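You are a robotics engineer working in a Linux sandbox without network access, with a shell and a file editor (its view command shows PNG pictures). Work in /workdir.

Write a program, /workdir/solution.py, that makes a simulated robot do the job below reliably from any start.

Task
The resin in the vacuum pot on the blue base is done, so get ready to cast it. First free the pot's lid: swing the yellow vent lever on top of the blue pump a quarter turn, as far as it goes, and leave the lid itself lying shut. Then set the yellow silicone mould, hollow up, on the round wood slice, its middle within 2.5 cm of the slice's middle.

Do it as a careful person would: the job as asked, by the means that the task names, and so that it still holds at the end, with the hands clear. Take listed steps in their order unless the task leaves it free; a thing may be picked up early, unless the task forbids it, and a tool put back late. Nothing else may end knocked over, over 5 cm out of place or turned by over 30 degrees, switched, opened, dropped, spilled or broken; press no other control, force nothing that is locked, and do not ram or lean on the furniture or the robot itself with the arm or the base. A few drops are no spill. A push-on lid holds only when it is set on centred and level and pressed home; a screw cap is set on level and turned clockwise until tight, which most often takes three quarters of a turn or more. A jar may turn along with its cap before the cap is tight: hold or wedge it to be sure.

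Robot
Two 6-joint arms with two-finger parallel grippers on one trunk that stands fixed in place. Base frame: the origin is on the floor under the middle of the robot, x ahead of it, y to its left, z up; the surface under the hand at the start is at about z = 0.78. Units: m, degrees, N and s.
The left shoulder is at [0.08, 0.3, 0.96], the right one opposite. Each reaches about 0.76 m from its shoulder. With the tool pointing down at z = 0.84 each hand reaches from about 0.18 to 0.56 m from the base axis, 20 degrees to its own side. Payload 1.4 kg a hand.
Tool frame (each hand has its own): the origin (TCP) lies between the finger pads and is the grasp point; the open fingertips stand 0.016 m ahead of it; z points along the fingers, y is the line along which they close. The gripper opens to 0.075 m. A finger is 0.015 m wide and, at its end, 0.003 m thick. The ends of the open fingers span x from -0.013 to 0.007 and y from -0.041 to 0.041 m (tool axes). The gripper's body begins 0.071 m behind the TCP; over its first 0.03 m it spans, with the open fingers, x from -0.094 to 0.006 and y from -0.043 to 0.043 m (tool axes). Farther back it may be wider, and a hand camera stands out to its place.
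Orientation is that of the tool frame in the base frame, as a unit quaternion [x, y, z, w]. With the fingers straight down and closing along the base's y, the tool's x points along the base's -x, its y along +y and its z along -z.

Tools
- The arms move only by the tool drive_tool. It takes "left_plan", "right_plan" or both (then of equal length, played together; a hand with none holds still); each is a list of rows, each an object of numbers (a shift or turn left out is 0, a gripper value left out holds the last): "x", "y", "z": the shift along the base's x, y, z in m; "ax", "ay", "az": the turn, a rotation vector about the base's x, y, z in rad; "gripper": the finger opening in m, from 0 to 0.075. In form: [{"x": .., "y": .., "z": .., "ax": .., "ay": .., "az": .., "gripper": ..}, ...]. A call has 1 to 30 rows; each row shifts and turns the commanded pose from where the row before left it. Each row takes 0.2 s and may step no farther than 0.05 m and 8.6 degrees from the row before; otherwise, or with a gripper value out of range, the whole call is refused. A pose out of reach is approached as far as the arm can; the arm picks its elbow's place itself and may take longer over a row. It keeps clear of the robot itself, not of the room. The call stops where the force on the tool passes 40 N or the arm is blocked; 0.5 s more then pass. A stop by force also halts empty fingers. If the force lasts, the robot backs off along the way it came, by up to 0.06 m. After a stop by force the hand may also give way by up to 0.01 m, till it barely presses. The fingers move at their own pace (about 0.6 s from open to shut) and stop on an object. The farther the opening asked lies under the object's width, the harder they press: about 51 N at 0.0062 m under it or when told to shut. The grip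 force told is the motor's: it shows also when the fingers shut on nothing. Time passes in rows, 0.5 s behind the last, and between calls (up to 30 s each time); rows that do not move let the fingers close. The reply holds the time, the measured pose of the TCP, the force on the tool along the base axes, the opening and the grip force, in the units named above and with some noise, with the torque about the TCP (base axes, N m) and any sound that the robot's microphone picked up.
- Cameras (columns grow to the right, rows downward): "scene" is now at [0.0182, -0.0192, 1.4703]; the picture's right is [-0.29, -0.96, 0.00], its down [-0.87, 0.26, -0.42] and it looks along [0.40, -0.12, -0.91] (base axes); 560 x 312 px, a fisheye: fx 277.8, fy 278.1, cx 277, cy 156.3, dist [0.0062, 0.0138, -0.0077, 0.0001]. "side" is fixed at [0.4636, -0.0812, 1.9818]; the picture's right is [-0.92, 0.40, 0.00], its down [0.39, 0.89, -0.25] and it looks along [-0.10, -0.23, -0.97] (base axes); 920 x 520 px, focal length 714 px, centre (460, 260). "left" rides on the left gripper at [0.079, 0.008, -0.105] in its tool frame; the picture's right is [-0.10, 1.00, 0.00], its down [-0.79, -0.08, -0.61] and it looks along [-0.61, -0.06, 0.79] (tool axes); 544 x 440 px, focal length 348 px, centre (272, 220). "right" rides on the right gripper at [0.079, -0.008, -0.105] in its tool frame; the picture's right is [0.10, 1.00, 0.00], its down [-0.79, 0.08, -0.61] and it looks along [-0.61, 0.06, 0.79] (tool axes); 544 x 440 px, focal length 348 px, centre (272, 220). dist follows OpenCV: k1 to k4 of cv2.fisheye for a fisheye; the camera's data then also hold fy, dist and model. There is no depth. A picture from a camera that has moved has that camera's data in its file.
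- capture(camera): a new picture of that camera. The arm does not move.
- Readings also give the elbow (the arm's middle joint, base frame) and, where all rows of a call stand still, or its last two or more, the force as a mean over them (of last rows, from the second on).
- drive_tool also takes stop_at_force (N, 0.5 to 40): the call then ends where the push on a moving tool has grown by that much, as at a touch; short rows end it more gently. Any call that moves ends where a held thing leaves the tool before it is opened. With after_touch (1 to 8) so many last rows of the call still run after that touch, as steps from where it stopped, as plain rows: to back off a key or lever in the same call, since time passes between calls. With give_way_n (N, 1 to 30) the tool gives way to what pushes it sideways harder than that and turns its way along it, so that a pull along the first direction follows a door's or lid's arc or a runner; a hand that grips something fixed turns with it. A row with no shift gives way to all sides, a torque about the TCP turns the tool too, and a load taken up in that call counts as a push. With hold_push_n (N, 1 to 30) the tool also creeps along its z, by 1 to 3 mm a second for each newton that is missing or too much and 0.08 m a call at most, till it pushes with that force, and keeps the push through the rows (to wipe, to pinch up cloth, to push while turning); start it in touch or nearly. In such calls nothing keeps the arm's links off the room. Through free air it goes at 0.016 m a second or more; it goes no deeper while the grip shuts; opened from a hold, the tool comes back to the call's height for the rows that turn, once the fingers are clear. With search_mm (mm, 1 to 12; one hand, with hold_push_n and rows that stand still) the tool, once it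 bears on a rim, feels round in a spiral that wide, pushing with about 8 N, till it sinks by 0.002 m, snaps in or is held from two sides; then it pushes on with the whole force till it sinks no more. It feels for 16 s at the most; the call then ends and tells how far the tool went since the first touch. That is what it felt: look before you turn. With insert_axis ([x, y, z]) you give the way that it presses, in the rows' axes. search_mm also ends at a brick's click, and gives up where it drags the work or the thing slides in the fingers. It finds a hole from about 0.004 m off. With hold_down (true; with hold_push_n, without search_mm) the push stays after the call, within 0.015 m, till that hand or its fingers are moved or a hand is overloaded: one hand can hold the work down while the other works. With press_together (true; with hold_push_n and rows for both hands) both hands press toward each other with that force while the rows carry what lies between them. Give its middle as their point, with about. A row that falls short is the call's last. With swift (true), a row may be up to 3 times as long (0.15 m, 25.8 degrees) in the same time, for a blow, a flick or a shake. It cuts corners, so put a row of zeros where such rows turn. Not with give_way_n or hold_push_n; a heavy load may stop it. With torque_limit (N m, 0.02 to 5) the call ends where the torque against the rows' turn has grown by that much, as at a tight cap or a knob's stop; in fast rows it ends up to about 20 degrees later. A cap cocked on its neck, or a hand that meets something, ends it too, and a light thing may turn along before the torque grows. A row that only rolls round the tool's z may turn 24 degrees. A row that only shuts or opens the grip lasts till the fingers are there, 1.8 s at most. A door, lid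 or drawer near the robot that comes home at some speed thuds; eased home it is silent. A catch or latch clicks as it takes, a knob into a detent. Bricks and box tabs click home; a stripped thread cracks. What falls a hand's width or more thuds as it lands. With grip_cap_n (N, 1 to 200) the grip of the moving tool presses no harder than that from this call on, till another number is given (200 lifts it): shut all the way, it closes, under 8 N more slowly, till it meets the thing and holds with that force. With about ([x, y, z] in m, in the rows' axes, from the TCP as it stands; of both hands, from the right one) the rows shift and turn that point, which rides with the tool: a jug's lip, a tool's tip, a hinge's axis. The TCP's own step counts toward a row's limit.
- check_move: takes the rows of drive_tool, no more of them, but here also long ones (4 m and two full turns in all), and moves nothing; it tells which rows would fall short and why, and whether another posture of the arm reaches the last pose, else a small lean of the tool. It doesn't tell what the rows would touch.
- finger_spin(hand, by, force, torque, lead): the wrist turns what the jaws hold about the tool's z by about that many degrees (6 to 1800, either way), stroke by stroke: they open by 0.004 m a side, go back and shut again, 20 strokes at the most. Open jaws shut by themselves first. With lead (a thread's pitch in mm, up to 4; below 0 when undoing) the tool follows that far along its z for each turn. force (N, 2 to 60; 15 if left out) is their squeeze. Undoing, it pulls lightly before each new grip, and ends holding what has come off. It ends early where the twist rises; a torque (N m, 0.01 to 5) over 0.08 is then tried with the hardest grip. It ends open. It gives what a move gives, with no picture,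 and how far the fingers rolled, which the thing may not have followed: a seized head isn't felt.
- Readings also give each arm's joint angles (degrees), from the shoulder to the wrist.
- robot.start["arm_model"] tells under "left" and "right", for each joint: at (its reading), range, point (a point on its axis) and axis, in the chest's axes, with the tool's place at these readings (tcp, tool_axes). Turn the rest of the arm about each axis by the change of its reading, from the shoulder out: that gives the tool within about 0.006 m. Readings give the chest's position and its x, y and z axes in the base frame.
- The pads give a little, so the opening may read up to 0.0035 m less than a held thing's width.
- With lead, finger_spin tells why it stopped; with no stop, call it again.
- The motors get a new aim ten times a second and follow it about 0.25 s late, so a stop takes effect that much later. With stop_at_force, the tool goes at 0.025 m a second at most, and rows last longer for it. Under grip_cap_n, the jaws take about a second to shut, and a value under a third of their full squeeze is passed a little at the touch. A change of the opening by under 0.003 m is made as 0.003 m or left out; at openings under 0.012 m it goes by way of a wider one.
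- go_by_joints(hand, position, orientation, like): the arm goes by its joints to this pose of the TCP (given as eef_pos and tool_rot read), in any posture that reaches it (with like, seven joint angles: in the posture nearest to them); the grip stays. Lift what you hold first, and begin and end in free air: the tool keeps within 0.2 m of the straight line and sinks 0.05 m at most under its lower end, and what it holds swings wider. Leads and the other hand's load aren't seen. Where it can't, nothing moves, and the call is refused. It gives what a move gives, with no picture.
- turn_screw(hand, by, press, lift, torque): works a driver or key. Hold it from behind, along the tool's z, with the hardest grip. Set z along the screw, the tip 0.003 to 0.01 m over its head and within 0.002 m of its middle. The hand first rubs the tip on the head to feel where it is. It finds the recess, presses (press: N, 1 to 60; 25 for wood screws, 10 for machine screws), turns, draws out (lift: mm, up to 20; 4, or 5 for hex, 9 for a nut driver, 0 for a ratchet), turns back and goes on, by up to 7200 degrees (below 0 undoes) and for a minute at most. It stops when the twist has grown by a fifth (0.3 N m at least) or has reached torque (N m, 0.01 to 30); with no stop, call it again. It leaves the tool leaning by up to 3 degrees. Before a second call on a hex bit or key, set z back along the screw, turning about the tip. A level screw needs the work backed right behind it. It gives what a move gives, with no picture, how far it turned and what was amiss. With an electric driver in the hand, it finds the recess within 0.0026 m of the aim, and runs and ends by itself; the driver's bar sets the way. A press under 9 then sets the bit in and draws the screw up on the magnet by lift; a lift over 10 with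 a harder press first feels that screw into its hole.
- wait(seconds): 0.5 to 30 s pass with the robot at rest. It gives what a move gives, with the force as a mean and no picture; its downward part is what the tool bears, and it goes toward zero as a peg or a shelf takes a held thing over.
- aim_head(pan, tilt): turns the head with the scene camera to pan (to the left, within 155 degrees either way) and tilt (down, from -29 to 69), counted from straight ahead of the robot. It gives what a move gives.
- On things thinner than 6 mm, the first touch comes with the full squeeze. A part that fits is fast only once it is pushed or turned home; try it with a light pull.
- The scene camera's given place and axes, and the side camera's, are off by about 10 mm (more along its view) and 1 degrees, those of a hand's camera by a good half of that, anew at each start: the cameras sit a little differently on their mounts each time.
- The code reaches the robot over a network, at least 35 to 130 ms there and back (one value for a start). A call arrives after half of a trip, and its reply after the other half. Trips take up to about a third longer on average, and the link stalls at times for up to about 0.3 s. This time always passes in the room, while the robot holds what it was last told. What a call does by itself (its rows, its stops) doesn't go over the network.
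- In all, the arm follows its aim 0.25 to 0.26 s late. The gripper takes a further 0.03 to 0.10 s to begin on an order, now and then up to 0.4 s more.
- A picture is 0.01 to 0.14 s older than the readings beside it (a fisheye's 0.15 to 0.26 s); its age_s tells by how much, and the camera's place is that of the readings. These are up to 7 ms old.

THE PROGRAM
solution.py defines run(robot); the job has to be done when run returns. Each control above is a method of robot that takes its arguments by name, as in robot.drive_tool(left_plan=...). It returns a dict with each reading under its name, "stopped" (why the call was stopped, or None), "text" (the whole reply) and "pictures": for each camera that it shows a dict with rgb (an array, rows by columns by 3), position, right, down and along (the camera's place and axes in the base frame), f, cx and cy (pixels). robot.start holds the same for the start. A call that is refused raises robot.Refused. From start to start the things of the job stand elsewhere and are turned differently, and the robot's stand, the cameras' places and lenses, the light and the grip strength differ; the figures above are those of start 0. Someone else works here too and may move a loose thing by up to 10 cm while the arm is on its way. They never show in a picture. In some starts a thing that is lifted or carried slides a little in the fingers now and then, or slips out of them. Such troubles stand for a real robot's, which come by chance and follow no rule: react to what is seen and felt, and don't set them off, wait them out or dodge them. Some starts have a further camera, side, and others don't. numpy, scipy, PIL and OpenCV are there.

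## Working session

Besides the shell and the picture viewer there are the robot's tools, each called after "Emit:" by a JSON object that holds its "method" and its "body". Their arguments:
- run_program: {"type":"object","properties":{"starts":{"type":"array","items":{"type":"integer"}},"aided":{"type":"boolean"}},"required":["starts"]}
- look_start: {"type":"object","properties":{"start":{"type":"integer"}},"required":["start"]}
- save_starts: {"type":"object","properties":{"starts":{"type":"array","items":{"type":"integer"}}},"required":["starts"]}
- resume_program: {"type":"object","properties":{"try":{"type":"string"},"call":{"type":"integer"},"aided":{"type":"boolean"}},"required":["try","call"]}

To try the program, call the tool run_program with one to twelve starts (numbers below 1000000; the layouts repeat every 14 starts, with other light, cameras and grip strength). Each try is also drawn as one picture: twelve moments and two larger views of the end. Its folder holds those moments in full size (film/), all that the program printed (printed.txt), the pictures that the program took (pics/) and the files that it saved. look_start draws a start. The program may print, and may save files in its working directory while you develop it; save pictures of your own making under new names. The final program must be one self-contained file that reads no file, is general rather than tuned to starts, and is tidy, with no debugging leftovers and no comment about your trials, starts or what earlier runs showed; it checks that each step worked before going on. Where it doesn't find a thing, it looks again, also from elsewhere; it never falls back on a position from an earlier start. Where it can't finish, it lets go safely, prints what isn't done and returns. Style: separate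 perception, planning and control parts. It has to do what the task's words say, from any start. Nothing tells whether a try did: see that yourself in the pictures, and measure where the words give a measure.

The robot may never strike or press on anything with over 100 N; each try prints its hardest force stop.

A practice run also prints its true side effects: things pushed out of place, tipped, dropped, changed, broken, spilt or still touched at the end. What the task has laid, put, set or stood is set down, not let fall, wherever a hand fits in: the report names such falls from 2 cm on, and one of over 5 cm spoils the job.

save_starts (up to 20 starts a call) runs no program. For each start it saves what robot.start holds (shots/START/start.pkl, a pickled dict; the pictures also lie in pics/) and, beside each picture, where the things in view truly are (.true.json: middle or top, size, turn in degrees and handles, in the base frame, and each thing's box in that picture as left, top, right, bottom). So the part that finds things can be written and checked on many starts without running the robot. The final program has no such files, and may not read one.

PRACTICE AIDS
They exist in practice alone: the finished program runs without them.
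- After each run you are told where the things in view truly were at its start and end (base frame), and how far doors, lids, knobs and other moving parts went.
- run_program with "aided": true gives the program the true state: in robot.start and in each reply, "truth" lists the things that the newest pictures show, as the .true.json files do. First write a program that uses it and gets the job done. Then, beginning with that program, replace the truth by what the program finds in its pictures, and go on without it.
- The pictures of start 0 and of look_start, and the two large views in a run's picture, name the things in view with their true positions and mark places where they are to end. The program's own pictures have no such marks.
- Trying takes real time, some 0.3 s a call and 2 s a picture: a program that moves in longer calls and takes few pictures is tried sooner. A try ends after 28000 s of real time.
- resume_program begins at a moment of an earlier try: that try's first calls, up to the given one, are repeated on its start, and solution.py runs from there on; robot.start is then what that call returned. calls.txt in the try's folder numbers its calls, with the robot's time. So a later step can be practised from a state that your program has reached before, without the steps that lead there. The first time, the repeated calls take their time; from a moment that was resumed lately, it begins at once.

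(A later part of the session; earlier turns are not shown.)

Emit:
{"method": "run_program", "body": {"starts": [12,26,17,18,25,29,22,16], "aided": true}}

```text
start 12: the program ran to its end; ended at 167 s after 146 calls; force stops 0; side effects: none; picture: runs/015_start12/film.png
truly, at the start (base frame, m): vent valve middle [0.75, 0.055, 0.959], turned to 0.0 degrees (shut 0.0, open 90.0); yellow silicone mould middle [0.302, 0.163, 0.788], turned 162.0 degrees; large wood slice face top [0.415, 0.19, 0.794], turned -140.0 degrees; rough wood slice middle [0.415, 0.19, 0.787], turned -90.0 degrees; big rusty nail middle [0.506, -0.382, 0.786], turned -97.0 degrees; big rusty nail middle [0.484, -0.429, 0.786], turned 124.0 degrees; rusty nail middle [0.553, -0.33, 0.785], turned -73.0 degrees; kitchen scale tare button middle [0.496, -0.168, 0.799], slid to -0.0 (shut 0.0, open 0.002); rusty nail middle [0.508, -0.415, 0.785], turned 34.0 degrees; rusty nail middle [0.532, -0.434, 0.785], turned -117.0 degrees; compass middle [0.546, -0.434, 0.79], turned -73.0 degrees; rusty nail middle [0.618, -0.333, 0.785], turned -45.0 degrees; dry piece of bark middle [0.631, -0.388, 0.786], turned -90.0 degrees; kitchen scale middle [0.58, -0.11, 0.789], turned -88.0 degrees; resin-wet nail middle [0.52, -0.579, 0.792], turned -90.0 degrees; resin-wet nail middle [0.515, -0.581, 0.792], turned 91.0 degrees
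truly, at the end (base frame, m): vent valve middle [0.733, 0.072, 0.959], turned to 90.0 degrees (shut 0.0, open 90.0); yellow silicone mould middle [0.415, 0.19, 0.802], turned 141.0 degrees; large wood slice face top [0.415, 0.19, 0.794], turned -140.0 degrees; rough wood slice middle [0.415, 0.19, 0.787], turned -90.0 degrees; big rusty nail middle [0.506, -0.382, 0.786], turned -97.0 degrees; kitchen scale tare button middle [0.496, -0.168, 0.799], slid to -0.0 (shut 0.0, open 0.002); big rusty nail middle [0.484, -0.429, 0.786], turned 124.0 degrees; rusty nail middle [0.508, -0.415, 0.785], turned 34.0 degrees; rusty nail middle [0.553, -0.33, 0.785], turned -73.0 degrees; rusty nail middle [0.532, -0.434, 0.785], turned -117.0 degrees; compass needle middle [0.544, -0.435, 0.792], turned to 0.0 degrees (shut 0.0, open 360.0); compass middle [0.546, -0.434, 0.79], turned -73.0 degrees; rusty nail middle [0.618, -0.333, 0.785], turned -45.0 degrees; kitchen scale middle [0.58, -0.11, 0.789], turned -88.0 degrees; dry piece of bark middle [0.631, -0.388, 0.786], turned -90.0 degrees; resin-wet nail middle [0.52, -0.579, 0.792], turned -90.0 degrees
truly, parts that move: vent valve turns from 0 (shut) to 90 (open) degrees: 0 at the start, 0 to 90 on the way, 90 at the end; kitchen scale tare button slides from 0 (shut) to 2 (open) mm: -0 at the start, -0 to -0 on the way, -0 at the end; vacuum pump switch turns from -14 (shut) to 14 (open) degrees: -14 at the start, -14 to -14 on the way, -14 at the end; degasser lid turns from 0 (shut) to 100 (open) degrees: -0 at the start, -0 to -0 on the way, -0 at the end; work lamp arm turns from 0 (shut) to -75 (open) degrees: 0 at the start, 0 to 0 on the way, 0 at the end; vacuum gauge needle turns from 0 (shut) to 275 (open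) degrees: -0 at the start, -0 to -0 on the way, -0 at the end; work lamp switch turns from -14 (shut) to 14 (open) degrees: 14 at the start, 14 to 14 on the way, 14 at the end; compass needle turns from 0 (shut) to 360 (open) degrees: 0 at the start, 0 to 0 on the way, 0 at the end
Done: the pot is vented and the mould lies on the slice.

start 26: the program ran to its end; ended at 203 s after 179 calls; force stops 0; side effects: none; picture: runs/015_start26/film.png
truly, at the start (base frame, m): vent valve middle [0.75, 0.055, 0.959], turned to 0.0 degrees (shut 0.0, open 90.0); yellow silicone mould middle [0.302, 0.163, 0.788], turned 162.0 degrees; large wood slice face top [0.415, 0.19, 0.794], turned -140.0 degrees; rough wood slice middle [0.415, 0.19, 0.787], turned -90.0 degrees; big rusty nail middle [0.506, -0.382, 0.786], turned -97.0 degrees; big rusty nail middle [0.484, -0.429, 0.786], turned 124.0 degrees; rusty nail middle [0.553, -0.33, 0.785], turned -73.0 degrees; rusty nail middle [0.508, -0.415, 0.785], turned 34.0 degrees; kitchen scale tare button middle [0.496, -0.168, 0.799], slid to -0.0 (shut 0.0, open 0.002); rusty nail middle [0.532, -0.434, 0.785], turned -117.0 degrees; compass middle [0.546, -0.434, 0.79], turned -73.0 degrees; rusty nail middle [0.618, -0.333, 0.785], turned -45.0 degrees; dry piece of bark middle [0.631, -0.388, 0.786], turned -90.0 degrees; kitchen scale middle [0.58, -0.11, 0.789], turned -88.0 degrees; resin-wet nail middle [0.52, -0.579, 0.792], turned -90.0 degrees; resin-wet nail middle [0.515, -0.581, 0.792], turned 91.0 degrees
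truly, at the end (base frame, m): vent valve middle [0.733, 0.072, 0.959], turned to 90.0 degrees (shut 0.0, open 90.0); yellow silicone mould middle [0.416, 0.187, 0.802], turned 152.0 degrees; large wood slice face top [0.419, 0.186, 0.794], turned -140.0 degrees; rough wood slice middle [0.419, 0.186, 0.787], turned -90.0 degrees; big rusty nail middle [0.506, -0.382, 0.786], turned -97.0 degrees; kitchen scale tare button middle [0.496, -0.168, 0.799], slid to -0.0 (shut 0.0, open 0.002); big rusty nail middle [0.484, -0.429, 0.786], turned 124.0 degrees; rusty nail middle [0.508, -0.415, 0.785], turned 34.0 degrees; rusty nail middle [0.553, -0.33, 0.785], turned -73.0 degrees; rusty nail middle [0.532, -0.434, 0.785], turned -117.0 degrees; compass needle middle [0.544, -0.435, 0.792], turned to 0.0 degrees (shut 0.0, open 360.0); compass middle [0.546, -0.434, 0.79], turned -73.0 degrees; rusty nail middle [0.618, -0.333, 0.785], turned -45.0 degrees; kitchen scale middle [0.58, -0.11, 0.789], turned -88.0 degrees; dry piece of bark middle [0.631, -0.388, 0.786], turned -90.0 degrees; resin-wet nail middle [0.52, -0.579, 0.792], turned -90.0 degrees
truly, parts that move: vent valve turns from 0 (shut) to 90 (open) degrees: 0 at the start, 0 to 90 on the way, 90 at the end; kitchen scale tare button slides from 0 (shut) to 2 (open) mm: -0 at the start, -0 to -0 on the way, -0 at the end; vacuum pump switch turns from -14 (shut) to 14 (open) degrees: -14 at the start, -14 to -14 on the way, -14 at the end; degasser lid turns from 0 (shut) to 100 (open) degrees: -0 at the start, -0 to -0 on the way, -0 at the end; work lamp arm turns from 0 (shut) to -75 (open) degrees: 0 at the start, 0 to 0 on the way, 0 at the end; vacuum gauge needle turns from 0 (shut) to 275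 (open) degrees: -0 at the start, -0 to -0 on the way, -0 at the end; work lamp switch turns from -14 (shut) to 14 (open) degrees: 14 at the start, 14 to 14 on the way, 14 at the end; compass needle turns from 0 (shut) to 360 (open) degrees: 0 at the start, 0 to 0 on the way, 0 at the end
Done: the pot is vented and the mould lies on the slice.

start 17: the program ran to its end; ended at 115 s after 86 calls; force stops 0; side effects: none; picture: runs/015_start17/film.png
truly, at the start (base frame, m): vent valve middle [0.75, 0.005, 0.959], turned to 0.0 degrees (shut 0.0, open 90.0); yellow silicone mould middle [0.23, 0.075, 0.788], turned 70.0 degrees; large wood slice face top [0.247, 0.209, 0.794], turned -96.0 degrees; kitchen scale tare button middle [0.441, -0.152, 0.799], slid to -0.0 (shut 0.0, open 0.002); big rusty nail middle [0.506, -0.432, 0.786], turned -97.0 degrees; rusty nail middle [0.553, -0.38, 0.785], turned -73.0 degrees; rough wood slice middle [0.247, 0.209, 0.787], turned -46.0 degrees; rusty nail middle [0.508, -0.465, 0.785], turned 34.0 degrees; big rusty nail middle [0.484, -0.479, 0.786], turned 124.0 degrees; rusty nail middle [0.532, -0.484, 0.785], turned -117.0 degrees; rusty nail middle [0.618, -0.383, 0.785], turned -45.0 degrees; compass needle middle [0.544, -0.485, 0.792], turned to 0.0 degrees (shut 0.0, open 360.0); compass middle [0.546, -0.484, 0.79], turned -73.0 degrees; kitchen scale middle [0.525, -0.094, 0.789], turned -88.0 degrees; dry piece of bark middle [0.631, -0.438, 0.786], turned -90.0 degrees; resin-coated bark middle [0.536, -0.632, 0.787], turned -90.0 degrees
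truly, at the end (base frame, m): vent valve middle [0.733, 0.022, 0.959], turned to 90.0 degrees (shut 0.0, open 90.0); yellow silicone mould middle [0.25, 0.207, 0.802], turned 141.0 degrees; large wood slice face top [0.247, 0.209, 0.794], turned -96.0 degrees; rough wood slice middle [0.247, 0.209, 0.787], turned -46.0 degrees; kitchen scale tare button middle [0.441, -0.152, 0.799], slid to -0.0 (shut 0.0, open 0.002); big rusty nail middle [0.506, -0.432, 0.786], turned -97.0 degrees; rusty nail middle [0.553, -0.38, 0.785], turned -73.0 degrees; big rusty nail middle [0.484, -0.479, 0.786], turned 124.0 degrees; rusty nail middle [0.508, -0.465, 0.785], turned 34.0 degrees; rusty nail middle [0.532, -0.484, 0.785], turned -117.0 degrees; kitchen scale middle [0.525, -0.094, 0.789], turned -88.0 degrees; compass middle [0.546, -0.484, 0.79], turned -73.0 degrees; rusty nail middle [0.618, -0.383, 0.785], turned -45.0 degrees; dry piece of bark middle [0.631, -0.438, 0.786], turned -90.0 degrees; resin-coated bark middle [0.536, -0.632, 0.787], turned -90.0 degrees
truly, parts that move: vent valve turns from 0 (shut) to 90 (open) degrees: 0 at the start, 0 to 90 on the way, 90 at the end; kitchen scale tare button slides from 0 (shut) to 2 (open) mm: -0 at the start, -0 to -0 on the way, -0 at the end; compass needle turns from 0 (shut) to 360 (open) degrees: 0 at the start, 0 to 0 on the way, 0 at the end; vacuum pump switch turns from -14 (shut) to 14 (open) degrees: -14 at the start, -14 to -14 on the way, -14 at the end; degasser lid turns from 0 (shut) to 100 (open) degrees: -0 at the start, -0 to -0 on the way, -0 at the end; work lamp arm turns from 0 (shut) to -75 (open) degrees: 0 at the start, 0 to 0 on the way, 0 at the end; vacuum gauge needle turns from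 0 (shut) to 275 (open) degrees: -0 at the start, -0 to -0 on the way, -0 at the end; work lamp switch turns from -14 (shut) to 14 (open) degrees: 14 at the start, 14 to 14 on the way, 14 at the end
Done: the pot is vented and the mould lies on the slice.

start 18: the program ran to its end; ended at 114 s after 96 calls; force stops 0; side effects: none; picture: runs/015_start18/film.png
truly, at the start (base frame, m): vent valve middle [0.75, 0.005, 0.959], turned to 0.0 degrees (shut 0.0, open 90.0); yellow silicone mould middle [0.333, 0.123, 0.788], turned 78.0 degrees; large wood slice face top [0.527, 0.14, 0.794], turned -140.0 degrees; big rusty nail middle [0.506, -0.432, 0.786], turned -97.0 degrees; rusty nail middle [0.553, -0.38, 0.785], turned -73.0 degrees; rusty nail middle [0.508, -0.465, 0.785], turned 34.0 degrees; big rusty nail middle [0.484, -0.479, 0.786], turned 124.0 degrees; rough wood slice middle [0.527, 0.14, 0.787], turned -90.0 degrees; kitchen scale tare button middle [0.608, -0.218, 0.799], slid to -0.0 (shut 0.0, open 0.002); rusty nail middle [0.532, -0.484, 0.785], turned -117.0 degrees; compass needle middle [0.544, -0.485, 0.792], turned to 0.0 degrees (shut 0.0, open 360.0); compass middle [0.546, -0.484, 0.79], turned -73.0 degrees; rusty nail middle [0.618, -0.383, 0.785], turned -45.0 degrees; dry piece of bark middle [0.631, -0.438, 0.786], turned -90.0 degrees; kitchen scale middle [0.692, -0.16, 0.789], turned -88.0 degrees; resin-coated bark middle [0.536, -0.632, 0.787], turned -90.0 degrees
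truly, at the end (base frame, m): vent valve middle [0.733, 0.022, 0.959], turned to 90.0 degrees (shut 0.0, open 90.0); yellow silicone mould middle [0.524, 0.143, 0.802], turned 79.0 degrees; large wood slice face top [0.527, 0.14, 0.794], turned -140.0 degrees; big rusty nail middle [0.506, -0.432, 0.786], turned -97.0 degrees; rusty nail middle [0.553, -0.38, 0.785], turned -73.0 degrees; big rusty nail middle [0.484, -0.479, 0.786], turned 124.0 degrees; rusty nail middle [0.508, -0.465, 0.785], turned 34.0 degrees; rough wood slice middle [0.527, 0.14, 0.787], turned -90.0 degrees; rusty nail middle [0.532, -0.484, 0.785], turned -117.0 degrees; kitchen scale tare button middle [0.608, -0.218, 0.799], slid to -0.0 (shut 0.0, open 0.002); compass needle middle [0.544, -0.485, 0.792], turned to 0.0 degrees (shut 0.0, open 360.0); compass middle [0.546, -0.484, 0.79], turned -73.0 degrees; rusty nail middle [0.618, -0.383, 0.785], turned -45.0 degrees; dry piece of bark middle [0.631, -0.438, 0.786], turned -90.0 degrees; kitchen scale middle [0.692, -0.16, 0.789], turned -88.0 degrees; resin-coated bark middle [0.536, -0.632, 0.787], turned -90.0 degrees
truly, parts that move: vent valve turns from 0 (shut) to 90 (open) degrees: 0 at the start, 0 to 90 on the way, 90 at the end; kitchen scale tare button slides from 0 (shut) to 2 (open) mm: -0 at the start, -0 to -0 on the way, -0 at the end; compass needle turns from 0 (shut) to 360 (open) degrees: 0 at the start, 0 to 0 on the way, 0 at the end; vacuum pump switch turns from -14 (shut) to 14 (open) degrees: -14 at the start, -14 to -14 on the way, -14 at the end; degasser lid turns from 0 (shut) to 100 (open) degrees: -0 at the start, -0 to -0 on the way, -0 at the end; work lamp arm turns from 0 (shut) to -75 (open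) degrees: 0 at the start, 0 to 0 on the way, 0 at the end; vacuum gauge needle turns from 0 (shut) to 275 (open) degrees: -0 at the start, -0 to -0 on the way, -0 at the end; work lamp switch turns from -14 (shut) to 14 (open) degrees: 14 at the start, 14 to 14 on the way, 14 at the end
Done: the pot is vented and the mould lies on the slice.

start 25: the program ran to its end; ended at 133 s after 113 calls; force stops 0; side effects: none; picture: runs/015_start25/film.png
truly, at the start (base frame, m): vent valve middle [0.534, -0.598, 0.959], turned to 0.0 degrees (shut 0.0, open 90.0); yellow silicone mould middle [0.235, -0.183, 0.788], turned 152.0 degrees; large wood slice face top [0.359, -0.261, 0.794], turned -130.0 degrees; kitchen scale tare button middle [0.196, -0.575, 0.799], slid to -0.0 (shut 0.0, open 0.002); kitchen scale middle [0.296, -0.593, 0.789], turned -133.0 degrees; rusty nail middle [0.122, -0.73, 0.785], turned -118.0 degrees; rusty nail middle [0.166, -0.778, 0.785], turned -90.0 degrees; big rusty nail middle [0.052, -0.733, 0.786], turned -142.0 degrees; dry piece of bark middle [0.137, -0.827, 0.786], turned -135.0 degrees; rusty nail middle [0.031, -0.759, 0.785], turned -11.0 degrees; compass middle [0.044, -0.799, 0.79], turned -118.0 degrees; big rusty nail middle [0.003, -0.752, 0.786], turned 79.0 degrees; wooden stirring stick middle [0.309, -0.914, 0.784], turned -49.0 degrees; vacuum pump switch middle [0.5, -0.54, 0.838], turned to -14.0 degrees (shut -14.0, open 14.0); wooden stirring stick middle [0.296, -0.928, 0.784], turned -44.0 degrees; wooden stirring stick middle [0.282, -0.941, 0.784], turned -39.0 degrees
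truly, at the end (base frame, m): vent valve middle [0.534, -0.573, 0.959], turned to 90.0 degrees (shut 0.0, open 90.0); yellow silicone mould middle [0.354, -0.26, 0.802], turned -165.0 degrees; large wood slice face top [0.352, -0.265, 0.794], turned -127.0 degrees; kitchen scale tare button middle [0.196, -0.575, 0.799], slid to -0.0 (shut 0.0, open 0.002); kitchen scale middle [0.296, -0.593, 0.789], turned -133.0 degrees; rusty nail middle [0.122, -0.73, 0.785], turned -118.0 degrees; big rusty nail middle [0.052, -0.733, 0.786], turned -142.0 degrees; rusty nail middle [0.166, -0.778, 0.785], turned -90.0 degrees; rusty nail middle [0.031, -0.759, 0.785], turned -11.0 degrees; big rusty nail middle [0.003, -0.752, 0.786], turned 79.0 degrees; rusty nail middle [0.034, -0.789, 0.785], turned -162.0 degrees; compass needle middle [0.042, -0.798, 0.792], turned to 0.0 degrees (shut 0.0, open 360.0); compass middle [0.044, -0.799, 0.79], turned -118.0 degrees; dry piece of bark middle [0.137, -0.827, 0.786], turned -135.0 degrees; vacuum pump switch middle [0.5, -0.54, 0.838], turned to -14.0 degrees (shut -14.0, open 14.0); rough wood slice middle [0.352, -0.265, 0.787], turned -77.0 degrees
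truly, parts that move: vent valve turns from 0 (shut) to 90 (open) degrees: 0 at the start, 0 to 90 on the way, 90 at the end; kitchen scale tare button slides from 0 (shut) to 2 (open) mm: -0 at the start, -0 to -0 on the way, -0 at the end; vacuum pump switch turns from -14 (shut) to 14 (open) degrees: -14 at the start, -14 to -14 on the way, -14 at the end; degasser lid turns from 0 (shut) to 100 (open) degrees: -0 at the start, -0 to -0 on the way, -0 at the end; work lamp arm turns from 0 (shut) to -75 (open) degrees: 0 at the start, 0 to 0 on the way, 0 at the end; work lamp switch turns from -14 (shut) to 14 (open) degrees: 14 at the start, 14 to 14 on the way, 14 at the end; vacuum gauge needle turns from 0 (shut) to 275 (open) degrees: -0 at the start, -0 to -0 on the way, -0 at the end; compass needle turns from 0 (shut) to 360 (open) degrees: 0 at the start, 0 to 0 on the way, 0 at the end
Done: the pot is vented and the mould lies on the slice.

start 29: the program ran to its end; ended at 129 s after 100 calls; force stops 0; side effects: none; picture: runs/015_start29/film.png
truly, at the start (base frame, m): vent valve middle [0.545, 0.7, 0.959], turned to 0.0 degrees (shut 0.0, open 90.0); yellow silicone mould middle [0.381, 0.172, 0.788], turned -136.0 degrees; large wood slice face top [0.294, 0.327, 0.794], turned 138.0 degrees; plastic cup middle [0.368, 0.75, 0.871], turned 0.0 degrees; degasser lid middle [0.368, 0.754, 0.954], turned to -0.0 degrees (shut 0.0, open 100.0); sponge middle [-0.06, 0.63, 0.816]; vacuum pump switch middle [0.528, 0.635, 0.838], turned to -14.0 degrees (shut -14.0, open 14.0); rough wood slice middle [0.294, 0.327, 0.787], turned -172.0 degrees
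truly, at the end (base frame, m): vent valve middle [0.528, 0.683, 0.959], turned to 90.0 degrees (shut 0.0, open 90.0); yellow silicone mould middle [0.29, 0.333, 0.802], turned -135.0 degrees; large wood slice face top [0.294, 0.327, 0.794], turned 139.0 degrees; degasser lid middle [0.368, 0.754, 0.954], turned to -0.0 degrees (shut 0.0, open 100.0); sponge middle [-0.06, 0.63, 0.816]; plastic cup middle [0.368, 0.75, 0.871], turned 0.0 degrees; rough wood slice middle [0.294, 0.327, 0.787], turned -171.0 degrees; vacuum pump switch middle [0.528, 0.635, 0.838], turned to -14.0 degrees (shut -14.0, open 14.0)
truly, parts that move: vent valve turns from 0 (shut) to 90 (open) degrees: 0 at the start, 0 to 90 on the way, 90 at the end; degasser lid turns from 0 (shut) to 100 (open) degrees: -0 at the start, -0 to -0 on the way, -0 at the end; vacuum pump switch turns from -14 (shut) to 14 (open) degrees: -14 at the start, -14 to -14 on the way, -14 at the end; kitchen scale tare button slides from 0 (shut) to 2 (open) mm: -0 at the start, -0 to -0 on the way, -0 at the end; vacuum gauge needle turns from 0 (shut) to 275 (open) degrees: -0 at the start, -0 to -0 on the way, -0 at the end; work lamp switch turns from -14 (shut) to 14 (open) degrees: 14 at the start, 14 to 14 on the way, 14 at the end
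Done: the pot is vented and the mould lies on the slice.

start 22: the program ran to its end; ended at 104 s after 84 calls; force stops 0; side effects: none; picture: runs/015_start22/film.png
truly, at the start (base frame, m): vent valve middle [0.75, 0.005, 0.959], turned to 0.0 degrees (shut 0.0, open 90.0); yellow silicone mould middle [0.362, 0.184, 0.788], turned -111.0 degrees; large wood slice face top [0.548, 0.14, 0.794], turned -140.0 degrees; big rusty nail middle [0.506, -0.432, 0.786], turned -97.0 degrees; rusty nail middle [0.553, -0.38, 0.785], turned -73.0 degrees; rusty nail middle [0.508, -0.465, 0.785], turned 34.0 degrees; big rusty nail middle [0.484, -0.479, 0.786], turned 124.0 degrees; rough wood slice middle [0.548, 0.14, 0.787], turned -90.0 degrees; rusty nail middle [0.532, -0.484, 0.785], turned -117.0 degrees; rusty nail middle [0.618, -0.383, 0.785], turned -45.0 degrees; compass needle middle [0.544, -0.485, 0.792], turned to 0.0 degrees (shut 0.0, open 360.0); compass middle [0.546, -0.484, 0.79], turned -73.0 degrees; kitchen scale tare button middle [0.629, -0.218, 0.799], slid to -0.0 (shut 0.0, open 0.002); dry piece of bark middle [0.631, -0.438, 0.786], turned -90.0 degrees; kitchen scale middle [0.713, -0.16, 0.789], turned -88.0 degrees; resin-coated bark middle [0.536, -0.632, 0.787], turned -90.0 degrees
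truly, at the end (base frame, m): vent valve middle [0.733, 0.022, 0.959], turned to 90.0 degrees (shut 0.0, open 90.0); yellow silicone mould middle [0.542, 0.142, 0.802], turned -111.0 degrees; large wood slice face top [0.548, 0.14, 0.794], turned -140.0 degrees; big rusty nail middle [0.506, -0.432, 0.786], turned -97.0 degrees; rusty nail middle [0.553, -0.38, 0.785], turned -73.0 degrees; big rusty nail middle [0.484, -0.479, 0.786], turned 124.0 degrees; rusty nail middle [0.508, -0.465, 0.785], turned 34.0 degrees; rough wood slice middle [0.548, 0.14, 0.787], turned -90.0 degrees; rusty nail middle [0.532, -0.484, 0.785], turned -117.0 degrees; compass needle middle [0.544, -0.485, 0.792], turned to 0.0 degrees (shut 0.0, open 360.0); compass middle [0.546, -0.484, 0.79], turned -73.0 degrees; rusty nail middle [0.618, -0.383, 0.785], turned -45.0 degrees; kitchen scale tare button middle [0.629, -0.218, 0.799], slid to -0.0 (shut 0.0, open 0.002); dry piece of bark middle [0.631, -0.438, 0.786], turned -90.0 degrees; resin-coated bark middle [0.536, -0.632, 0.787], turned -90.0 degrees
truly, parts that move: vent valve turns from 0 (shut) to 90 (open) degrees: 0 at the start, 0 to 90 on the way, 90 at the end; compass needle turns from 0 (shut) to 360 (open) degrees: 0 at the start, 0 to 0 on the way, 0 at the end; kitchen scale tare button slides from 0 (shut) to 2 (open) mm: -0 at the start, -0 to -0 on the way, -0 at the end; vacuum pump switch turns from -14 (shut) to 14 (open) degrees: -14 at the start, -14 to -14 on the way, -14 at the end; degasser lid turns from 0 (shut) to 100 (open) degrees: -0 at the start, -0 to -0 on the way, -0 at the end; work lamp arm turns from 0 (shut) to -75 (open) degrees: 0 at the start, 0 to 0 on the way, 0 at the end; vacuum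 gauge needle turns from 0 (shut) to 275 (open) degrees: -0 at the start, -0 to -0 on the way, -0 at the end; work lamp switch turns from -14 (shut) to 14 (open) degrees: 14 at the start, 14 to 14 on the way, 14 at the end
Done: the pot is vented and the mould lies on the slice.

start 16: the program ran to its end; ended at 114 s after 97 calls; force stops 0; side effects: none; picture: runs/015_start16/film.png
truly, at the start (base frame, m): vent valve middle [0.534, -0.598, 0.959], turned to 0.0 degrees (shut 0.0, open 90.0); yellow silicone mould middle [0.299, -0.016, 0.788], turned 121.0 degrees; large wood slice face top [0.363, -0.168, 0.794], turned -155.0 degrees; rusty nail middle [0.166, -0.778, 0.785], turned -90.0 degrees; kitchen scale tare button middle [0.238, -0.457, 0.799], slid to -0.0 (shut 0.0, open 0.002); dry piece of bark middle [0.137, -0.827, 0.786], turned -135.0 degrees; compass middle [0.044, -0.799, 0.79], turned -118.0 degrees; kitchen scale middle [0.338, -0.475, 0.789], turned -133.0 degrees; wooden stirring stick middle [0.309, -0.914, 0.784], turned -49.0 degrees; wooden stirring stick middle [0.296, -0.928, 0.784], turned -44.0 degrees; vacuum pump switch middle [0.5, -0.54, 0.838], turned to -14.0 degrees (shut -14.0, open 14.0); wooden stirring stick middle [0.282, -0.941, 0.784], turned -39.0 degrees; foam brush middle [0.025, -0.95, 0.79], turned -166.0 degrees; resin-coated bark middle [-0.068, -0.896, 0.787], turned -135.0 degrees; dry piece of bark middle [0.223, -1.001, 0.787], turned -121.0 degrees; work lamp switch middle [0.411, -0.98, 0.813], turned to 14.0 degrees (shut -14.0, open 14.0)
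truly, at the end (base frame, m): vent valve middle [0.534, -0.573, 0.959], turned to 90.0 degrees (shut 0.0, open 90.0); yellow silicone mould middle [0.362, -0.17, 0.802], turned 121.0 degrees; large wood slice face top [0.363, -0.168, 0.794], turned -155.0 degrees; kitchen scale tare button middle [0.238, -0.457, 0.799], slid to -0.0 (shut 0.0, open 0.002); rusty nail middle [0.122, -0.73, 0.785], turned -118.0 degrees; big rusty nail middle [0.052, -0.733, 0.786], turned -142.0 degrees; kitchen scale middle [0.338, -0.475, 0.789], turned -133.0 degrees; rusty nail middle [0.166, -0.778, 0.785], turned -90.0 degrees; rusty nail middle [0.031, -0.759, 0.785], turned -11.0 degrees; big rusty nail middle [0.003, -0.752, 0.786], turned 79.0 degrees; rusty nail middle [0.034, -0.789, 0.785], turned -162.0 degrees; compass needle middle [0.042, -0.798, 0.792], turned to 0.0 degrees (shut 0.0, open 360.0); compass middle [0.044, -0.799, 0.79], turned -118.0 degrees; dry piece of bark middle [0.137, -0.827, 0.786], turned -135.0 degrees; vacuum pump switch middle [0.5, -0.54, 0.838], turned to -14.0 degrees (shut -14.0, open 14.0); work lamp arm middle [0.262, -0.917, 1.198], turned to 0.0 degrees (shut 0.0, open -75.0)
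truly, parts that move: vent valve turns from 0 (shut) to 90 (open) degrees: 0 at the start, 0 to 90 on the way, 90 at the end; kitchen scale tare button slides from 0 (shut) to 2 (open) mm: -0 at the start, -0 to -0 on the way, -0 at the end; vacuum pump switch turns from -14 (shut) to 14 (open) degrees: -14 at the start, -14 to -14 on the way, -14 at the end; work lamp switch turns from -14 (shut) to 14 (open) degrees: 14 at the start, 14 to 14 on the way, 14 at the end; degasser lid turns from 0 (shut) to 100 (open) degrees: -0 at the start, -0 to -0 on the way, -0 at the end; work lamp arm turns from 0 (shut) to -75 (open) degrees: 0 at the start, 0 to 0 on the way, 0 at the end; vacuum gauge needle turns from 0 (shut) to 275 (open) degrees: -0 at the start, -0 to -0 on the way, -0 at the end; compass needle turns from 0 (shut) to 360 (open) degrees: 0 at the start, 0 to 0 on the way, 0 at the end
Done: the pot is vented and the mould lies on the slice.
```

```bash
cd /workdir; python dev/rs.py runs/015_*
```

```text
015_start12 F11 dz-10..6 dxy15 P p0 p0 p0 p0 p0 p0 p89 m s PICK 69 85 m m m m G0.0546 m s m s G0.0749 m s
015_start16 F15 dz-2..-1 dxy4 P p1 p1 p0 p0 p0 p0 p89 m s PICK 27 85 m m m G0.0544 m s m s G0.0745 m s
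015_start17 F14 dz4..5 dxy5 P p0 p0 p0 p0 p90 m s PICK 336 110 m m m G0.0543 m s m s G0.075 m s
015_start18 F17 dz-0..2 dxy4 P p0 p1 p0 p0 p0 p89 m s PICK 345 70 m m m G0.0545 m s m s G0.075 m s
015_start22 F15 dz-0..6 dxy4 P p0 p0 p0 p0 p88 m s PICK 334 70 m m m G0.0542 m s m s G0.0749 m s
015_start25 F12 dz-1..-0 dxy4 P p0 p1 p0 p0 p0 p89 m s PICK 63 120 m m m m G0.055 m s- m s m s- G0.0746 m s
015_start26 F32 dz-2..17 dxy26 P p0 p0 p0 p1 p0 p0 p0 p43 p45 p45 p45 p89 m s PICK 69 85 m m m m m G0.0545 m s m s G0.0749 m s
015_start29 F19 dz-11..5 dxy19 P p0 p0 p0 p0 p89 m s PICK 313 85 m m m G0.0546 m s m s G0.075 m s
```

```bash
cd /workdir && grep " J \|tip in pump\|plan_push" runs/015_start26/log.txt | cut -c1-160 | sed 's/     J right//' | sed -n 1,100p
```

```text
[3] plan_push Push(side='right', yaw=40, pitch=0)
[4] q [24.  43.7 44.1 41.7 85.5 -3.5] e [ 0.  -2.   2.3 -1.  -0.   0.3] slack 15 miss [ 4.2  0.8 -5.8] bias [0. 0. 0.] lev 0.0
[6]   tip in pump [-119.8 -141.4  249.8] angle 0.0
[6] plan_push Push(side='right', yaw=40, pitch=0)
[7] q [ 22.   59.5  66.8 -36.   72.9  -0.3] e [ 0.1 -0.4 -0.2  0.8  0.1 -0.3] slack 55 miss [ 0.5 -0.2 -2.3] bias [0. 0. 0.] lev 0.0
[9]   tip in pump [-21.4 -78.8 181.8] angle 0.9
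[10] q [ 22.6  68.3  50.  -29.   73.2  -0.3] e [-0.3 -0.3 -0.  -0.4 -0.7 -0.3] slack 26 miss [-1.2  2.  -6.7] bias [0. 0. 0.] lev 0.0
[11] q [ 22.6  68.9  49.9 -29.1  73.2  -0.3] e [-0.3 -0.4 -0.4  0.5 -0.7 -0.3] slack 26 miss [-1.2  2.3 -0.1] bias [ 0.   0.  -6.7] lev 0.0
[13]   tip in pump [  4.8 -64.4 176.7] angle 0.9
[14] q [ 22.8  68.9  49.9 -29.1  73.4  -0.2] e [-0.4 -0.4 -0.2  0.4 -0.6 -0.2] slack 26 miss [-1.7  3.5  0.7] bias [ 0.   0.  -6.7] lev 0.0
[15] q [ 23.2  69.6  48.6 -28.8  73.7  -0.2] e [-0.3 -0.2 -0.5  0.2 -0.6 -0.2] slack 24 miss [-2.1 -1.1 -0.5] bias [ 0.   3.5 -6.7] lev 0.0
[17]   tip in pump [  4.3 -58.1 177.5] angle 1.0
[18] q [ 24.1  81.8  25.8 -17.   74.6  -0.2] e [-0.1  1.  -2.3  1.8 -0.4 -0.2] slack 4 miss [ 2.4 -1.2  9.5] bias [ 0.   3.5 -6.7] lev 0.0
[19] q [ 24.   80.8  28.  -17.9  74.6  -0.1] e [-0.1  1.1 -0.1 -0.1 -0.3 -0.1] slack 4 miss [ 3.6 -0.4 10.4] bias [-3.3  1.   2.4] lev 0.0
[20] q [ 23.9  80.1  27.2 -16.9  74.5  -0.1] e [-0.1  1.5 -0.9 -0.2 -0.3 -0.1] slack 4 miss [ 2.2  1.5 -0.8] bias [-3.3 -0.7 12.5] lev 0.0
[22]   tip in pump [ 15.8 -43.2 170. ] angle 0.6
[23] q [ 23.9  80.2  27.2 -16.6  74.5  -0.1] e [ 0.   1.7 -0.9 -0.1 -0.2 -0.1] slack 4 miss [5.3 1.9 2.1] bias [-3.3 -0.7 12.5] lev 0.0
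[24] q [ 23.9  80.1  26.9 -16.2  74.5  -0.1] e [ 0.1  1.8 -1.2  0.1 -0.2 -0.1] slack 4 miss [5.4 1.4 1. ] bias [-5.9 -2.3 13.9] lev 0.0
[25] q [ 23.7  81.   25.  -14.9  74.4  -0.2] e [ 0.1  2.7 -3.1  1.5 -0.1 -0.2] slack 4 miss [4.2 2.9 1.3] bias [-5.  -4.2 13.5] lev 0.0
[26] q [ 23.7  80.6  25.7 -15.2  74.5  -0.1] e [-0.   2.2 -2.4  1.2 -0.  -0.1] slack 4 miss [4.7 3.2 1.6] bias [-5.4 -3.3 13.1] lev 0.0
[27] q [ 23.9  80.4  25.2 -14.8  74.5  -0.1] e [-0.1  2.5 -2.9  1.1 -0.3 -0.1] slack 4 miss [ 5.1  0.9 -4.4] bias [-6.7 -1.2 17.5] lev 0.0
[28] q [ 23.9  81.2  23.1 -13.9  74.5  -0.1] e [ 0.1  2.8 -5.   2.6 -0.1 -0.1] slack 4 miss [ 4.2  1.  -8.5] bias [-5.5 -2.9 12.7] lev 0.0
[29] q [ 23.8  80.2  26.6 -15.9  74.5  -0.1] e [ 0.2  0.8 -1.5  1.5  0.1 -0.1] slack 4 miss [4.9 2.8 1.8] bias [-4.3 -4.2  4.1] lev 0.0
[30] q [ 23.8  80.1  26.8 -15.9  74.5  -0.1] e [ 0.1  0.9 -1.3  1.4  0.  -0.1] slack 4 miss [5.  2.6 1.5] bias [-4.6 -3.7  5.5] lev 0.0
[31] q [ 23.9  79.9  27.1 -16.1  74.5  -0.1] e [-0.   1.2 -1.   0.7 -0.2 -0.1] slack 4 miss [6.  1.1 0.2] bias [-5.9 -1.6 10. ] lev 0.0
[33]   tip in pump [ 15.3 -43.8 174.4] angle 0.6
[34] q [ 23.9  80.5  24.9 -15.   74.5  -0.1] e [ 0.   1.8 -3.2  1.8 -0.2 -0.1] slack 4 miss [ 5.4  1.4 -5.6] bias [-5.9 -1.6 10. ] lev 0.0
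[35] q [ 23.7  80.8  24.8 -15.3  74.5  -0.1] e [ 0.   1.4 -3.3  2.1 -0.  -0.1] slack 4 miss [ 4.6  2.7 -5.1] bias [-5.3 -3.7  4.1] lev 0.0
[36] q [ 23.7  80.3  26.3 -16.9  74.5  -0.1] e [-0.   0.3 -1.8  1.1 -0.1 -0.1] slack 4 miss [ 4.7  2.6 -4.7] bias [-5.2 -3.  -1.3] lev 0.0
[37] q [ 23.9  80.5  26.1 -17.   74.5  -0.1] e [-0.1 -0.1 -2.   1.6 -0.3 -0.1] slack 4 miss [ 5.1  1.2 -4.2] bias [-6.  -0.6 -6.6] lev 0.0
[38] q [ 23.8  80.6  27.7 -18.7  74.5  -0.1] e [ 0.  -0.5 -0.4  0.5 -0.1 -0.1] slack 4 miss [4.9 2.3 4. ] bias [ -5.   -2.4 -11.7] lev 0.0
[39] q [ 23.8  81.9  24.8 -17.1  74.5  -0.1] e [ 0.   1.2 -3.3  1.7 -0.1 -0.1] slack 4 miss [3.6 1.7 2.3] bias [-5.2 -2.3 -7.9] lev 0.0
[40] q [ 24.   81.5  25.9 -17.6  74.6  -0.1] e [-0.1  1.  -2.2  0.9 -0.3 -0.1] slack 4 miss [ 5.3 -0.6  4.3] bias [-6.5  0.5 -5.8] lev 0.0
[41] q [ 23.8  80.8  27.4 -18.3  74.5  -0.1] e [-0.1  0.8 -0.7 -0.2 -0.2 -0.1] slack 4 miss [5.1 1.6 4.9] bias [-5.8 -1.6 -1.8] lev 0.0
[42] q [ 23.8  81.2  26.6 -17.1  74.5  -0.1] e [-0.   1.7 -1.5  0.5 -0.2 -0.1] slack 4 miss [5.4 2.1 8.4] bias [-5.9 -2.2  2.8] lev 0.0
[44]   tip in pump [ 16.3 -43.5 164.2] angle 0.7
[45] q [ 23.8  81.   26.3 -16.3  74.5  -0.1] e [ 0.1  2.2 -2.2  1.  -0.1 -0.1] slack 4 miss [ 5.3  1.  11.6] bias [-5.9 -2.2  2.8] lev 0.0
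[46] q [ 23.7  79.9  26.6 -15.7  74.4  -0.1] e [ 0.2  2.2 -1.5  0.1 -0.  -0.1] slack 4 miss [5.6 2.2 2.2] bias [-5.6 -4.4 13.9] lev 0.0
[47] q [ 23.5  80.   25.9 -15.   74.3  -0.1] e [ 0.2  2.2 -2.2  0.9  0.1 -0.1] slack 4 miss [4.3 4.1 1.2] bias [-4.7 -6.4 13.4] lev 0.0
[48] q [ 23.5  80.   26.  -15.1  74.3  -0.1] e [-0.   2.1 -2.1  0.8 -0.1 -0.1] slack 4 miss [4.7 3.7 1.5] bias [-5.4 -4.5 12.9] lev 0.0
[49] q [ 23.6  79.8  26.4 -15.2  74.3  -0.1] e [-0.2  1.9 -1.7  0.8 -0.3 -0.1] slack 4 miss [5.5 2.5 1.1] bias [-6.4 -2.2 12.3] lev 0.0
[50] q [ 23.6  80.1  25.7 -14.9  74.3  -0.1] e [ 0.1  2.1 -2.4  1.1 -0.1 -0.1] slack 4 miss [4.8 3.3 0.3] bias [-5.5 -4.2 11.9] lev 0.0
[51] q [ 23.6  79.1  27.7 -15.9  74.3  -0.1] e [-0.1  1.1 -0.4  0.2 -0.2 -0.1] slack 4 miss [5.8 3.5 0.3] bias [-5.9 -3.1 11.4] lev 0.0
[52] q [ 23.7  79.   27.8 -16.   74.4  -0.1] e [-0.2  0.9 -0.3  0.2 -0.4 -0.1] slack 4 miss [ 6.5  1.9 -0.5] bias [-6.8 -1.1 10.8] lev 0.0
[53] q [ 23.7  78.7  27.6 -16.1  74.3  -0.1] e [ 0.1  0.5 -0.5  0.1 -0.2 -0.1] slack 4 miss [ 6.1  1.9 -6.4] bias [-5.7 -3.4 10.3] lev 0.0
[54] q [ 23.8  78.7  27.7 -16.1  74.4  -0.1] e [-0.1  1.2 -1.7  0.8 -0.4 -0.1] slack 5 miss [ 4.5  3.7 -5.7] bias [-5.7 -3.4 10.3] lev 0.0
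[55] q [ 23.8  79.4  26.5 -15.7  74.4  -0.1] e [-0.2  0.6 -1.6  1.2 -0.5 -0.1] slack 4 miss [ 4.2  2.7 -5.9] bias [-5.1 -1.5  4.2] lev 0.0
[56] q [ 23.8  81.4  22.9 -14.   74.4  -0.1] e [-0.   1.9 -5.2  3.6 -0.3 -0.1] slack 4 miss [ 2.6  2.3 -3.3] bias [-3.9 -3.2 -1.9] lev 0.0
[57] q [ 23.9  80.1  26.9 -16.8  74.5  -0.1] e [-0.2  1.2 -2.5  1.4 -0.5 -0.1] slack 5 miss [2.1 4.3 3.8] bias [-3.9 -3.2 -1.9] lev 0.0
[58] q [ 24.2  80.8  24.5 -15.8  74.8  -0.1] e [-0.3  1.3 -3.6  1.8 -0.6 -0.1] slack 4 miss [ 2.5  0.6 -3.6] bias [-4.8  0.7 -2. ] lev 0.0
[59] q [ 24.5  80.6  25.2 -16.2  75.1  -0.1] e [-0.3  1.7 -4.1  2.  -0.6 -0.1] slack 5 miss [ 2.1  0.4 -2.5] bias [-4.8  0.7 -2. ] lev 0.0
[60] q [ 24.8  79.5  28.2 -17.6  75.4  -0.1] e [-0.2  1.2 -2.3  1.2 -0.5 -0.1] slack 5 miss [3.  0.7 1.8] bias [-4.8  0.7 -2. ] lev 0.0
[61] q [ 25.   76.9  35.2 -21.6  75.8  -0.1] e [-0.5  1.4 -1.   0.1 -0.5 -0.1] slack 10 miss [ 1.6  3.7 12.1] bias [-4.8  0.7 -2. ] lev 1.1
[62] q [ 25.2  77.7  31.9 -16.8  76.7  -0.1] e [-0.6  2.1 -1.3  2.   0.  -0.1] slack 7 miss [ 2.   3.  15.3] bias [-4.8  4.4 10. ] lev 0.5
[63] q [ 25.3  78.3  30.3 -15.2  77.   -0.1] e [-0.7  1.9 -0.7  2.2  0.1 -0.1] slack 6 miss [ 1.6  2.7 16. ] bias [-4.8  7.4 13. ] lev 0.3
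[64] q [ 25.5  76.4  34.3 -17.7  77.4  -0.1] e [-0.7  2.5 -1.7  2.2  0.3 -0.1] slack 10 miss [-0.5  3.4 15.1] bias [-4.8  7.4 13. ] lev 1.2
[65] q [ 25.6  77.3  31.4 -14.5  78.1  -0.1] e [-0.9  3.1 -1.2  2.4  0.7 -0.1] slack 7 miss [-0.7  3.  16.2] bias [-4.8 10.8 25. ] lev 0.9
[66] q [ 25.8  78.3  28.5 -11.7  78.8   0. ] e [-1.1  2.5 -0.2  2.8  1.   0. ] slack 4 miss [-1.   2.7 16.4] bias [-4.8 15.8 28. ] lev 0.8
[67] q [ 26.   75.   34.9 -15.5  79.1   0. ] e [-1.2  1.8  0.9  1.7  1.   0. ] slack 8 miss [-1.5  3.8 12.7] bias [-4.8 15.8 28. ] lev 4.5
[68] q [ 26.1  75.6  32.8 -12.4  79.7   0. ] e [-1.4  1.3  1.5  3.2  1.3  0. ] slack 6 miss [-0.8  3.7 15. ] bias [-4.8 19.6 30. ] lev 4.5
[69] q [26.3 76.9 29.4 -9.6 80.4  0. ] e [-1.6  1.   1.3  4.4  1.6  0. ] slack 4 miss [-1.8  3.4 14.2] bias [-5.1 24.4 30. ] lev 3.2
[70] q [26.5 77.5 28.1 -8.9 81.2  0. ] e [-1.8  1.5  0.   5.1  2.   0. ] slack 4 miss [-2.3  3.  14.6] bias [-7.2 28.3 29.7] lev 3.3
[71] q [26.6 77.  29.4 -9.9 81.4  0. ] e [-1.9  1.1  1.3  4.1  2.   0. ] slack 4 miss [-1.8  3.2 14.3] bias [-7.9 29.6 29.9] lev 3.3
[72] q [ 26.7  75.5  33.3 -13.4  82.    0. ] e [-2.1  2.   0.3  3.1  2.3  0. ] slack 7 miss [-5.4  4.5 13.9] bias [-7.9 29.6 29.9] lev 3.3
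[73] q [ 26.9  73.6  37.5 -15.8  82.4   0. ] e [-2.2  2.8 -0.7  3.3  2.5  0. ] slack 12 miss [-1.6  4.7 14. ] bias [-13.3  30.   30. ] lev 7.3
[74] q [ 27.2  72.2  40.1 -16.9  83.    0. ] e [-2.2  2.8 -1.   3.6  2.7  0. ] slack 15 miss [-2.4  5.9 14.1] bias [-13.3  30.   30. ] lev 11.3
[75] q [ 27.5  70.8  42.7 -18.   83.7   0. ] e [-2.2  2.5 -0.6  3.6  3.1  0. ] slack 17 miss [-2.6  7.2 14.4] bias [-13.3  30.   30. ] lev 16.2
[76] q [ 27.8  69.9  44.5 -18.8  84.2   0. ] e [-2.3  2.5 -0.6  3.7  3.2  0. ] slack 19 miss [-3.3  8.7 14.3] bias [-13.3  30.   30. ] lev 20.1
[77] q [ 28.1  68.7  47.  -20.   84.3   0. ] e [-2.2  2.4 -0.3  3.6  3.1  0. ] slack 22 miss [ 1.1  7.2 14.4] bias [-16.6  30.   30. ] lev 26.2
[78] q [ 28.4  68.   48.2 -20.6  84.9   0. ] e [-2.3  2.3 -0.3  3.6  3.3  0. ] slack 24 miss [ 0.3  8.2 14.5] bias [-16.6  30.   30. ] lev 30.2
[79] q [ 28.8  67.7  48.9 -20.6  85.5   0. ] e [-2.2  2.3 -0.2  3.9  3.6  0. ] slack 24 miss [ 0.4  9.2 15.8] bias [-16.6  30.   30. ] lev 33.8
[80] q [ 29.2  67.3  49.7 -21.   85.9   0. ] e [-2.1  2.   0.4  3.6  3.7  0. ] slack 25 miss [ 1.5  8.5 15.6] bias [-16.6  30.   30. ] lev 38.4
[81] q [ 29.4  67.3  49.6 -20.8  86.2   0. ] e [-2.2  2.   0.4  3.7  3.7  0. ] slack 24 miss [ 1.  10.2 16.6] bias [-16.6  30.   30. ] lev 39.9
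[82] q [ 29.5  67.3  49.7 -20.8  86.8   0. ] e [-2.4  1.8  0.8  3.6  4.   0. ] slack 24 miss [-0.  12.8 16.1] bias [-16.6  30.   30. ] lev 40.6
[83] q [ 29.8  67.5  49.3 -20.5  87.5   0. ] e [-2.4  1.7  1.   3.6  4.4  0. ] slack 23 miss [-0.2 15.  17. ] bias [-16.6  30.   30. ] lev 41.7
[84] q [ 30.   67.5  48.8 -19.7  88.2   0.1] e [-2.5  1.3  1.3  4.   4.8  0.1] slack 22 miss [-0.4 17.4 16.8] bias [-16.6  30.   30. ] lev 42.5
[85] q [ 30.1  67.7  47.9 -18.3  88.7   0.1] e [-2.7  1.   1.5  4.8  5.   0.1] slack 21 miss [-0.8 20.4 17. ] bias [-16.6  30.   30. ] lev 42.6
[86] q [ 30.5  68.4  45.8 -16.2  90.4   0.7] e [-2.8  0.3  2.2  5.6  6.2  0.7] slack 17 miss [-0.8 25.9 17.4] bias [-16.6  30.   30. ] lev 42.5
[87] q [ 27.9  66.7  51.2 -22.   80.5   0.4] e [-0.3  3.1 -1.5  4.2  1.5  0.4] slack 29 miss [-2.3  8.4 16.9] bias [-0.  0. 30.] lev 40.4
[88] q [ 27.1  49.9  80.5 -39.2  78.    0.5] e [ 0.2  1.4 -1.   0.9  0.2  0.5] slack 88 miss [ -0.9  -2.7 -17.7] bias [-0.  0. 30.] lev 44.7
[89] q [24.2 45.9 40.6 43.  85.2 -3.5] e [ 0.2  0.2 -1.2  0.3 -0.3  0.3] slack 15 miss [-0.1 -3.8 -4.7] bias [0. 0. 0.] lev 44.7
[91]   tip in pump [-115.5 -136.9  247.6] angle 43.7
[91] plan_push Push(side='right', yaw=40, pitch=0)
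[92] q [ 24.1  53.9  77.5 -40.9  75.3  -0.2] e [ 0.1 -0.3 -0.5  1.3  0.3 -0.2] slack 79 miss [-0.3 -0.5 -1.8] bias [0. 0. 0.] lev 44.7
[94]   tip in pump [-49.4 -70.3 182.3] angle 45.3
[95] q [ 24.9  60.4  65.1 -36.3  76.2  -0.1] e [-0.2 -0.6 -0.2  0.  -0.4 -0.1] slack 51 miss [-1.   1.6 -8.9] bias [0. 0. 0.] lev 44.7
[96] q [ 25.   61.3  65.2 -36.6  76.3  -0.1] e [-0.1 -0.7 -0.4  1.  -0.3 -0.1] slack 52 miss [-0.5  0.3  0.4] bias [ 0.   0.  -8.9] lev 44.7
[98]   tip in pump [-27.6 -54.6 175.9] angle 45.1
[99] q [ 25.9  69.4  50.2 -30.3  76.8   0. ] e [ 0.  -0.6 -0.3  0.2 -0.   0. ] slack 26 miss [-0.6  0.1  0.1] bias [ 0.   0.  -8.9] lev 44.7
[101]   tip in pump [ -8.5 -35.2 171.8] angle 45.1
[102] q [ 25.9  69.5  49.6 -29.5  76.8   0. ] e [ 0.  -0.  -0.6  0.2  0.2  0. ] slack 26 miss [-1.2  0.8  4.9] bias [ 0.   0.  -8.9] lev 44.7
[103] q [ 26.1  69.4  49.8 -29.6  76.8   0. ] e [-0.1  0.1 -0.9  0.3 -0.1  0. ] slack 27 miss [-1.9  0.7  4.7] bias [ 0.   0.  -8.9] lev 44.7
[104] q [ 26.5  69.4  49.8 -29.7  77.    0. ] e [ 0.   0.4 -1.3  0.5 -0.2  0. ] slack 27 miss [-1.8 -0.7  4.9] bias [ 0.   0.  -8.9] lev 44.7
[105] q [ 26.8  69.4  50.  -29.7  77.3   0. ] e [ 0.   0.6 -1.6  0.7 -0.1  0. ] slack 28 miss [-2.  -1.3  5.2] bias [ 0.   0.  -8.9] lev 44.7
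[106] q [ 27.   69.3  50.4 -29.8  77.5   0. ] e [-0.   0.7 -1.6  0.8 -0.2  0. ] slack 28 miss [-2.2 -0.7  8.4] bias [ 0.   0.  -8.9] lev 45.3
[107] q [ 26.9  69.3  50.4 -29.3  77.4   0. ] e [-0.1  1.5 -1.3  0.2 -0.3  0. ] slack 28 miss [-2.1  0.   9.5] bias [ 0.   0.  -0.5] lev 45.4
[108] q [ 26.9  69.   50.4 -28.6  77.4   0. ] e [-0.1  1.8 -1.  -0.1 -0.3  0. ] slack 28 miss [-1.7  0.   8.3] bias [0.  0.  6.1] lev 45.4
[109] q [ 27.2  68.3  51.1 -28.7  78.    0. ] e [-0.3  1.6 -1.3  0.3 -0.2  0. ] slack 29 miss [-3.1  2.3  6.3] bias [0.  0.  6.1] lev 48.1
[110] q [ 27.5  68.   51.7 -28.8  78.7   0. ] e [-0.4  1.7 -1.3  0.6  0.1  0. ] slack 30 miss [-4.2  4.7  6.3] bias [0.  0.  6.1] lev 49.4
[111] q [ 27.9  67.2  52.5 -28.5  79.7   0. ] e [-0.6  1.9 -1.2  0.4  0.5  0. ] slack 31 miss [-1.4  2.6  4.8] bias [-4.2  4.7 12.4] lev 54.9
```

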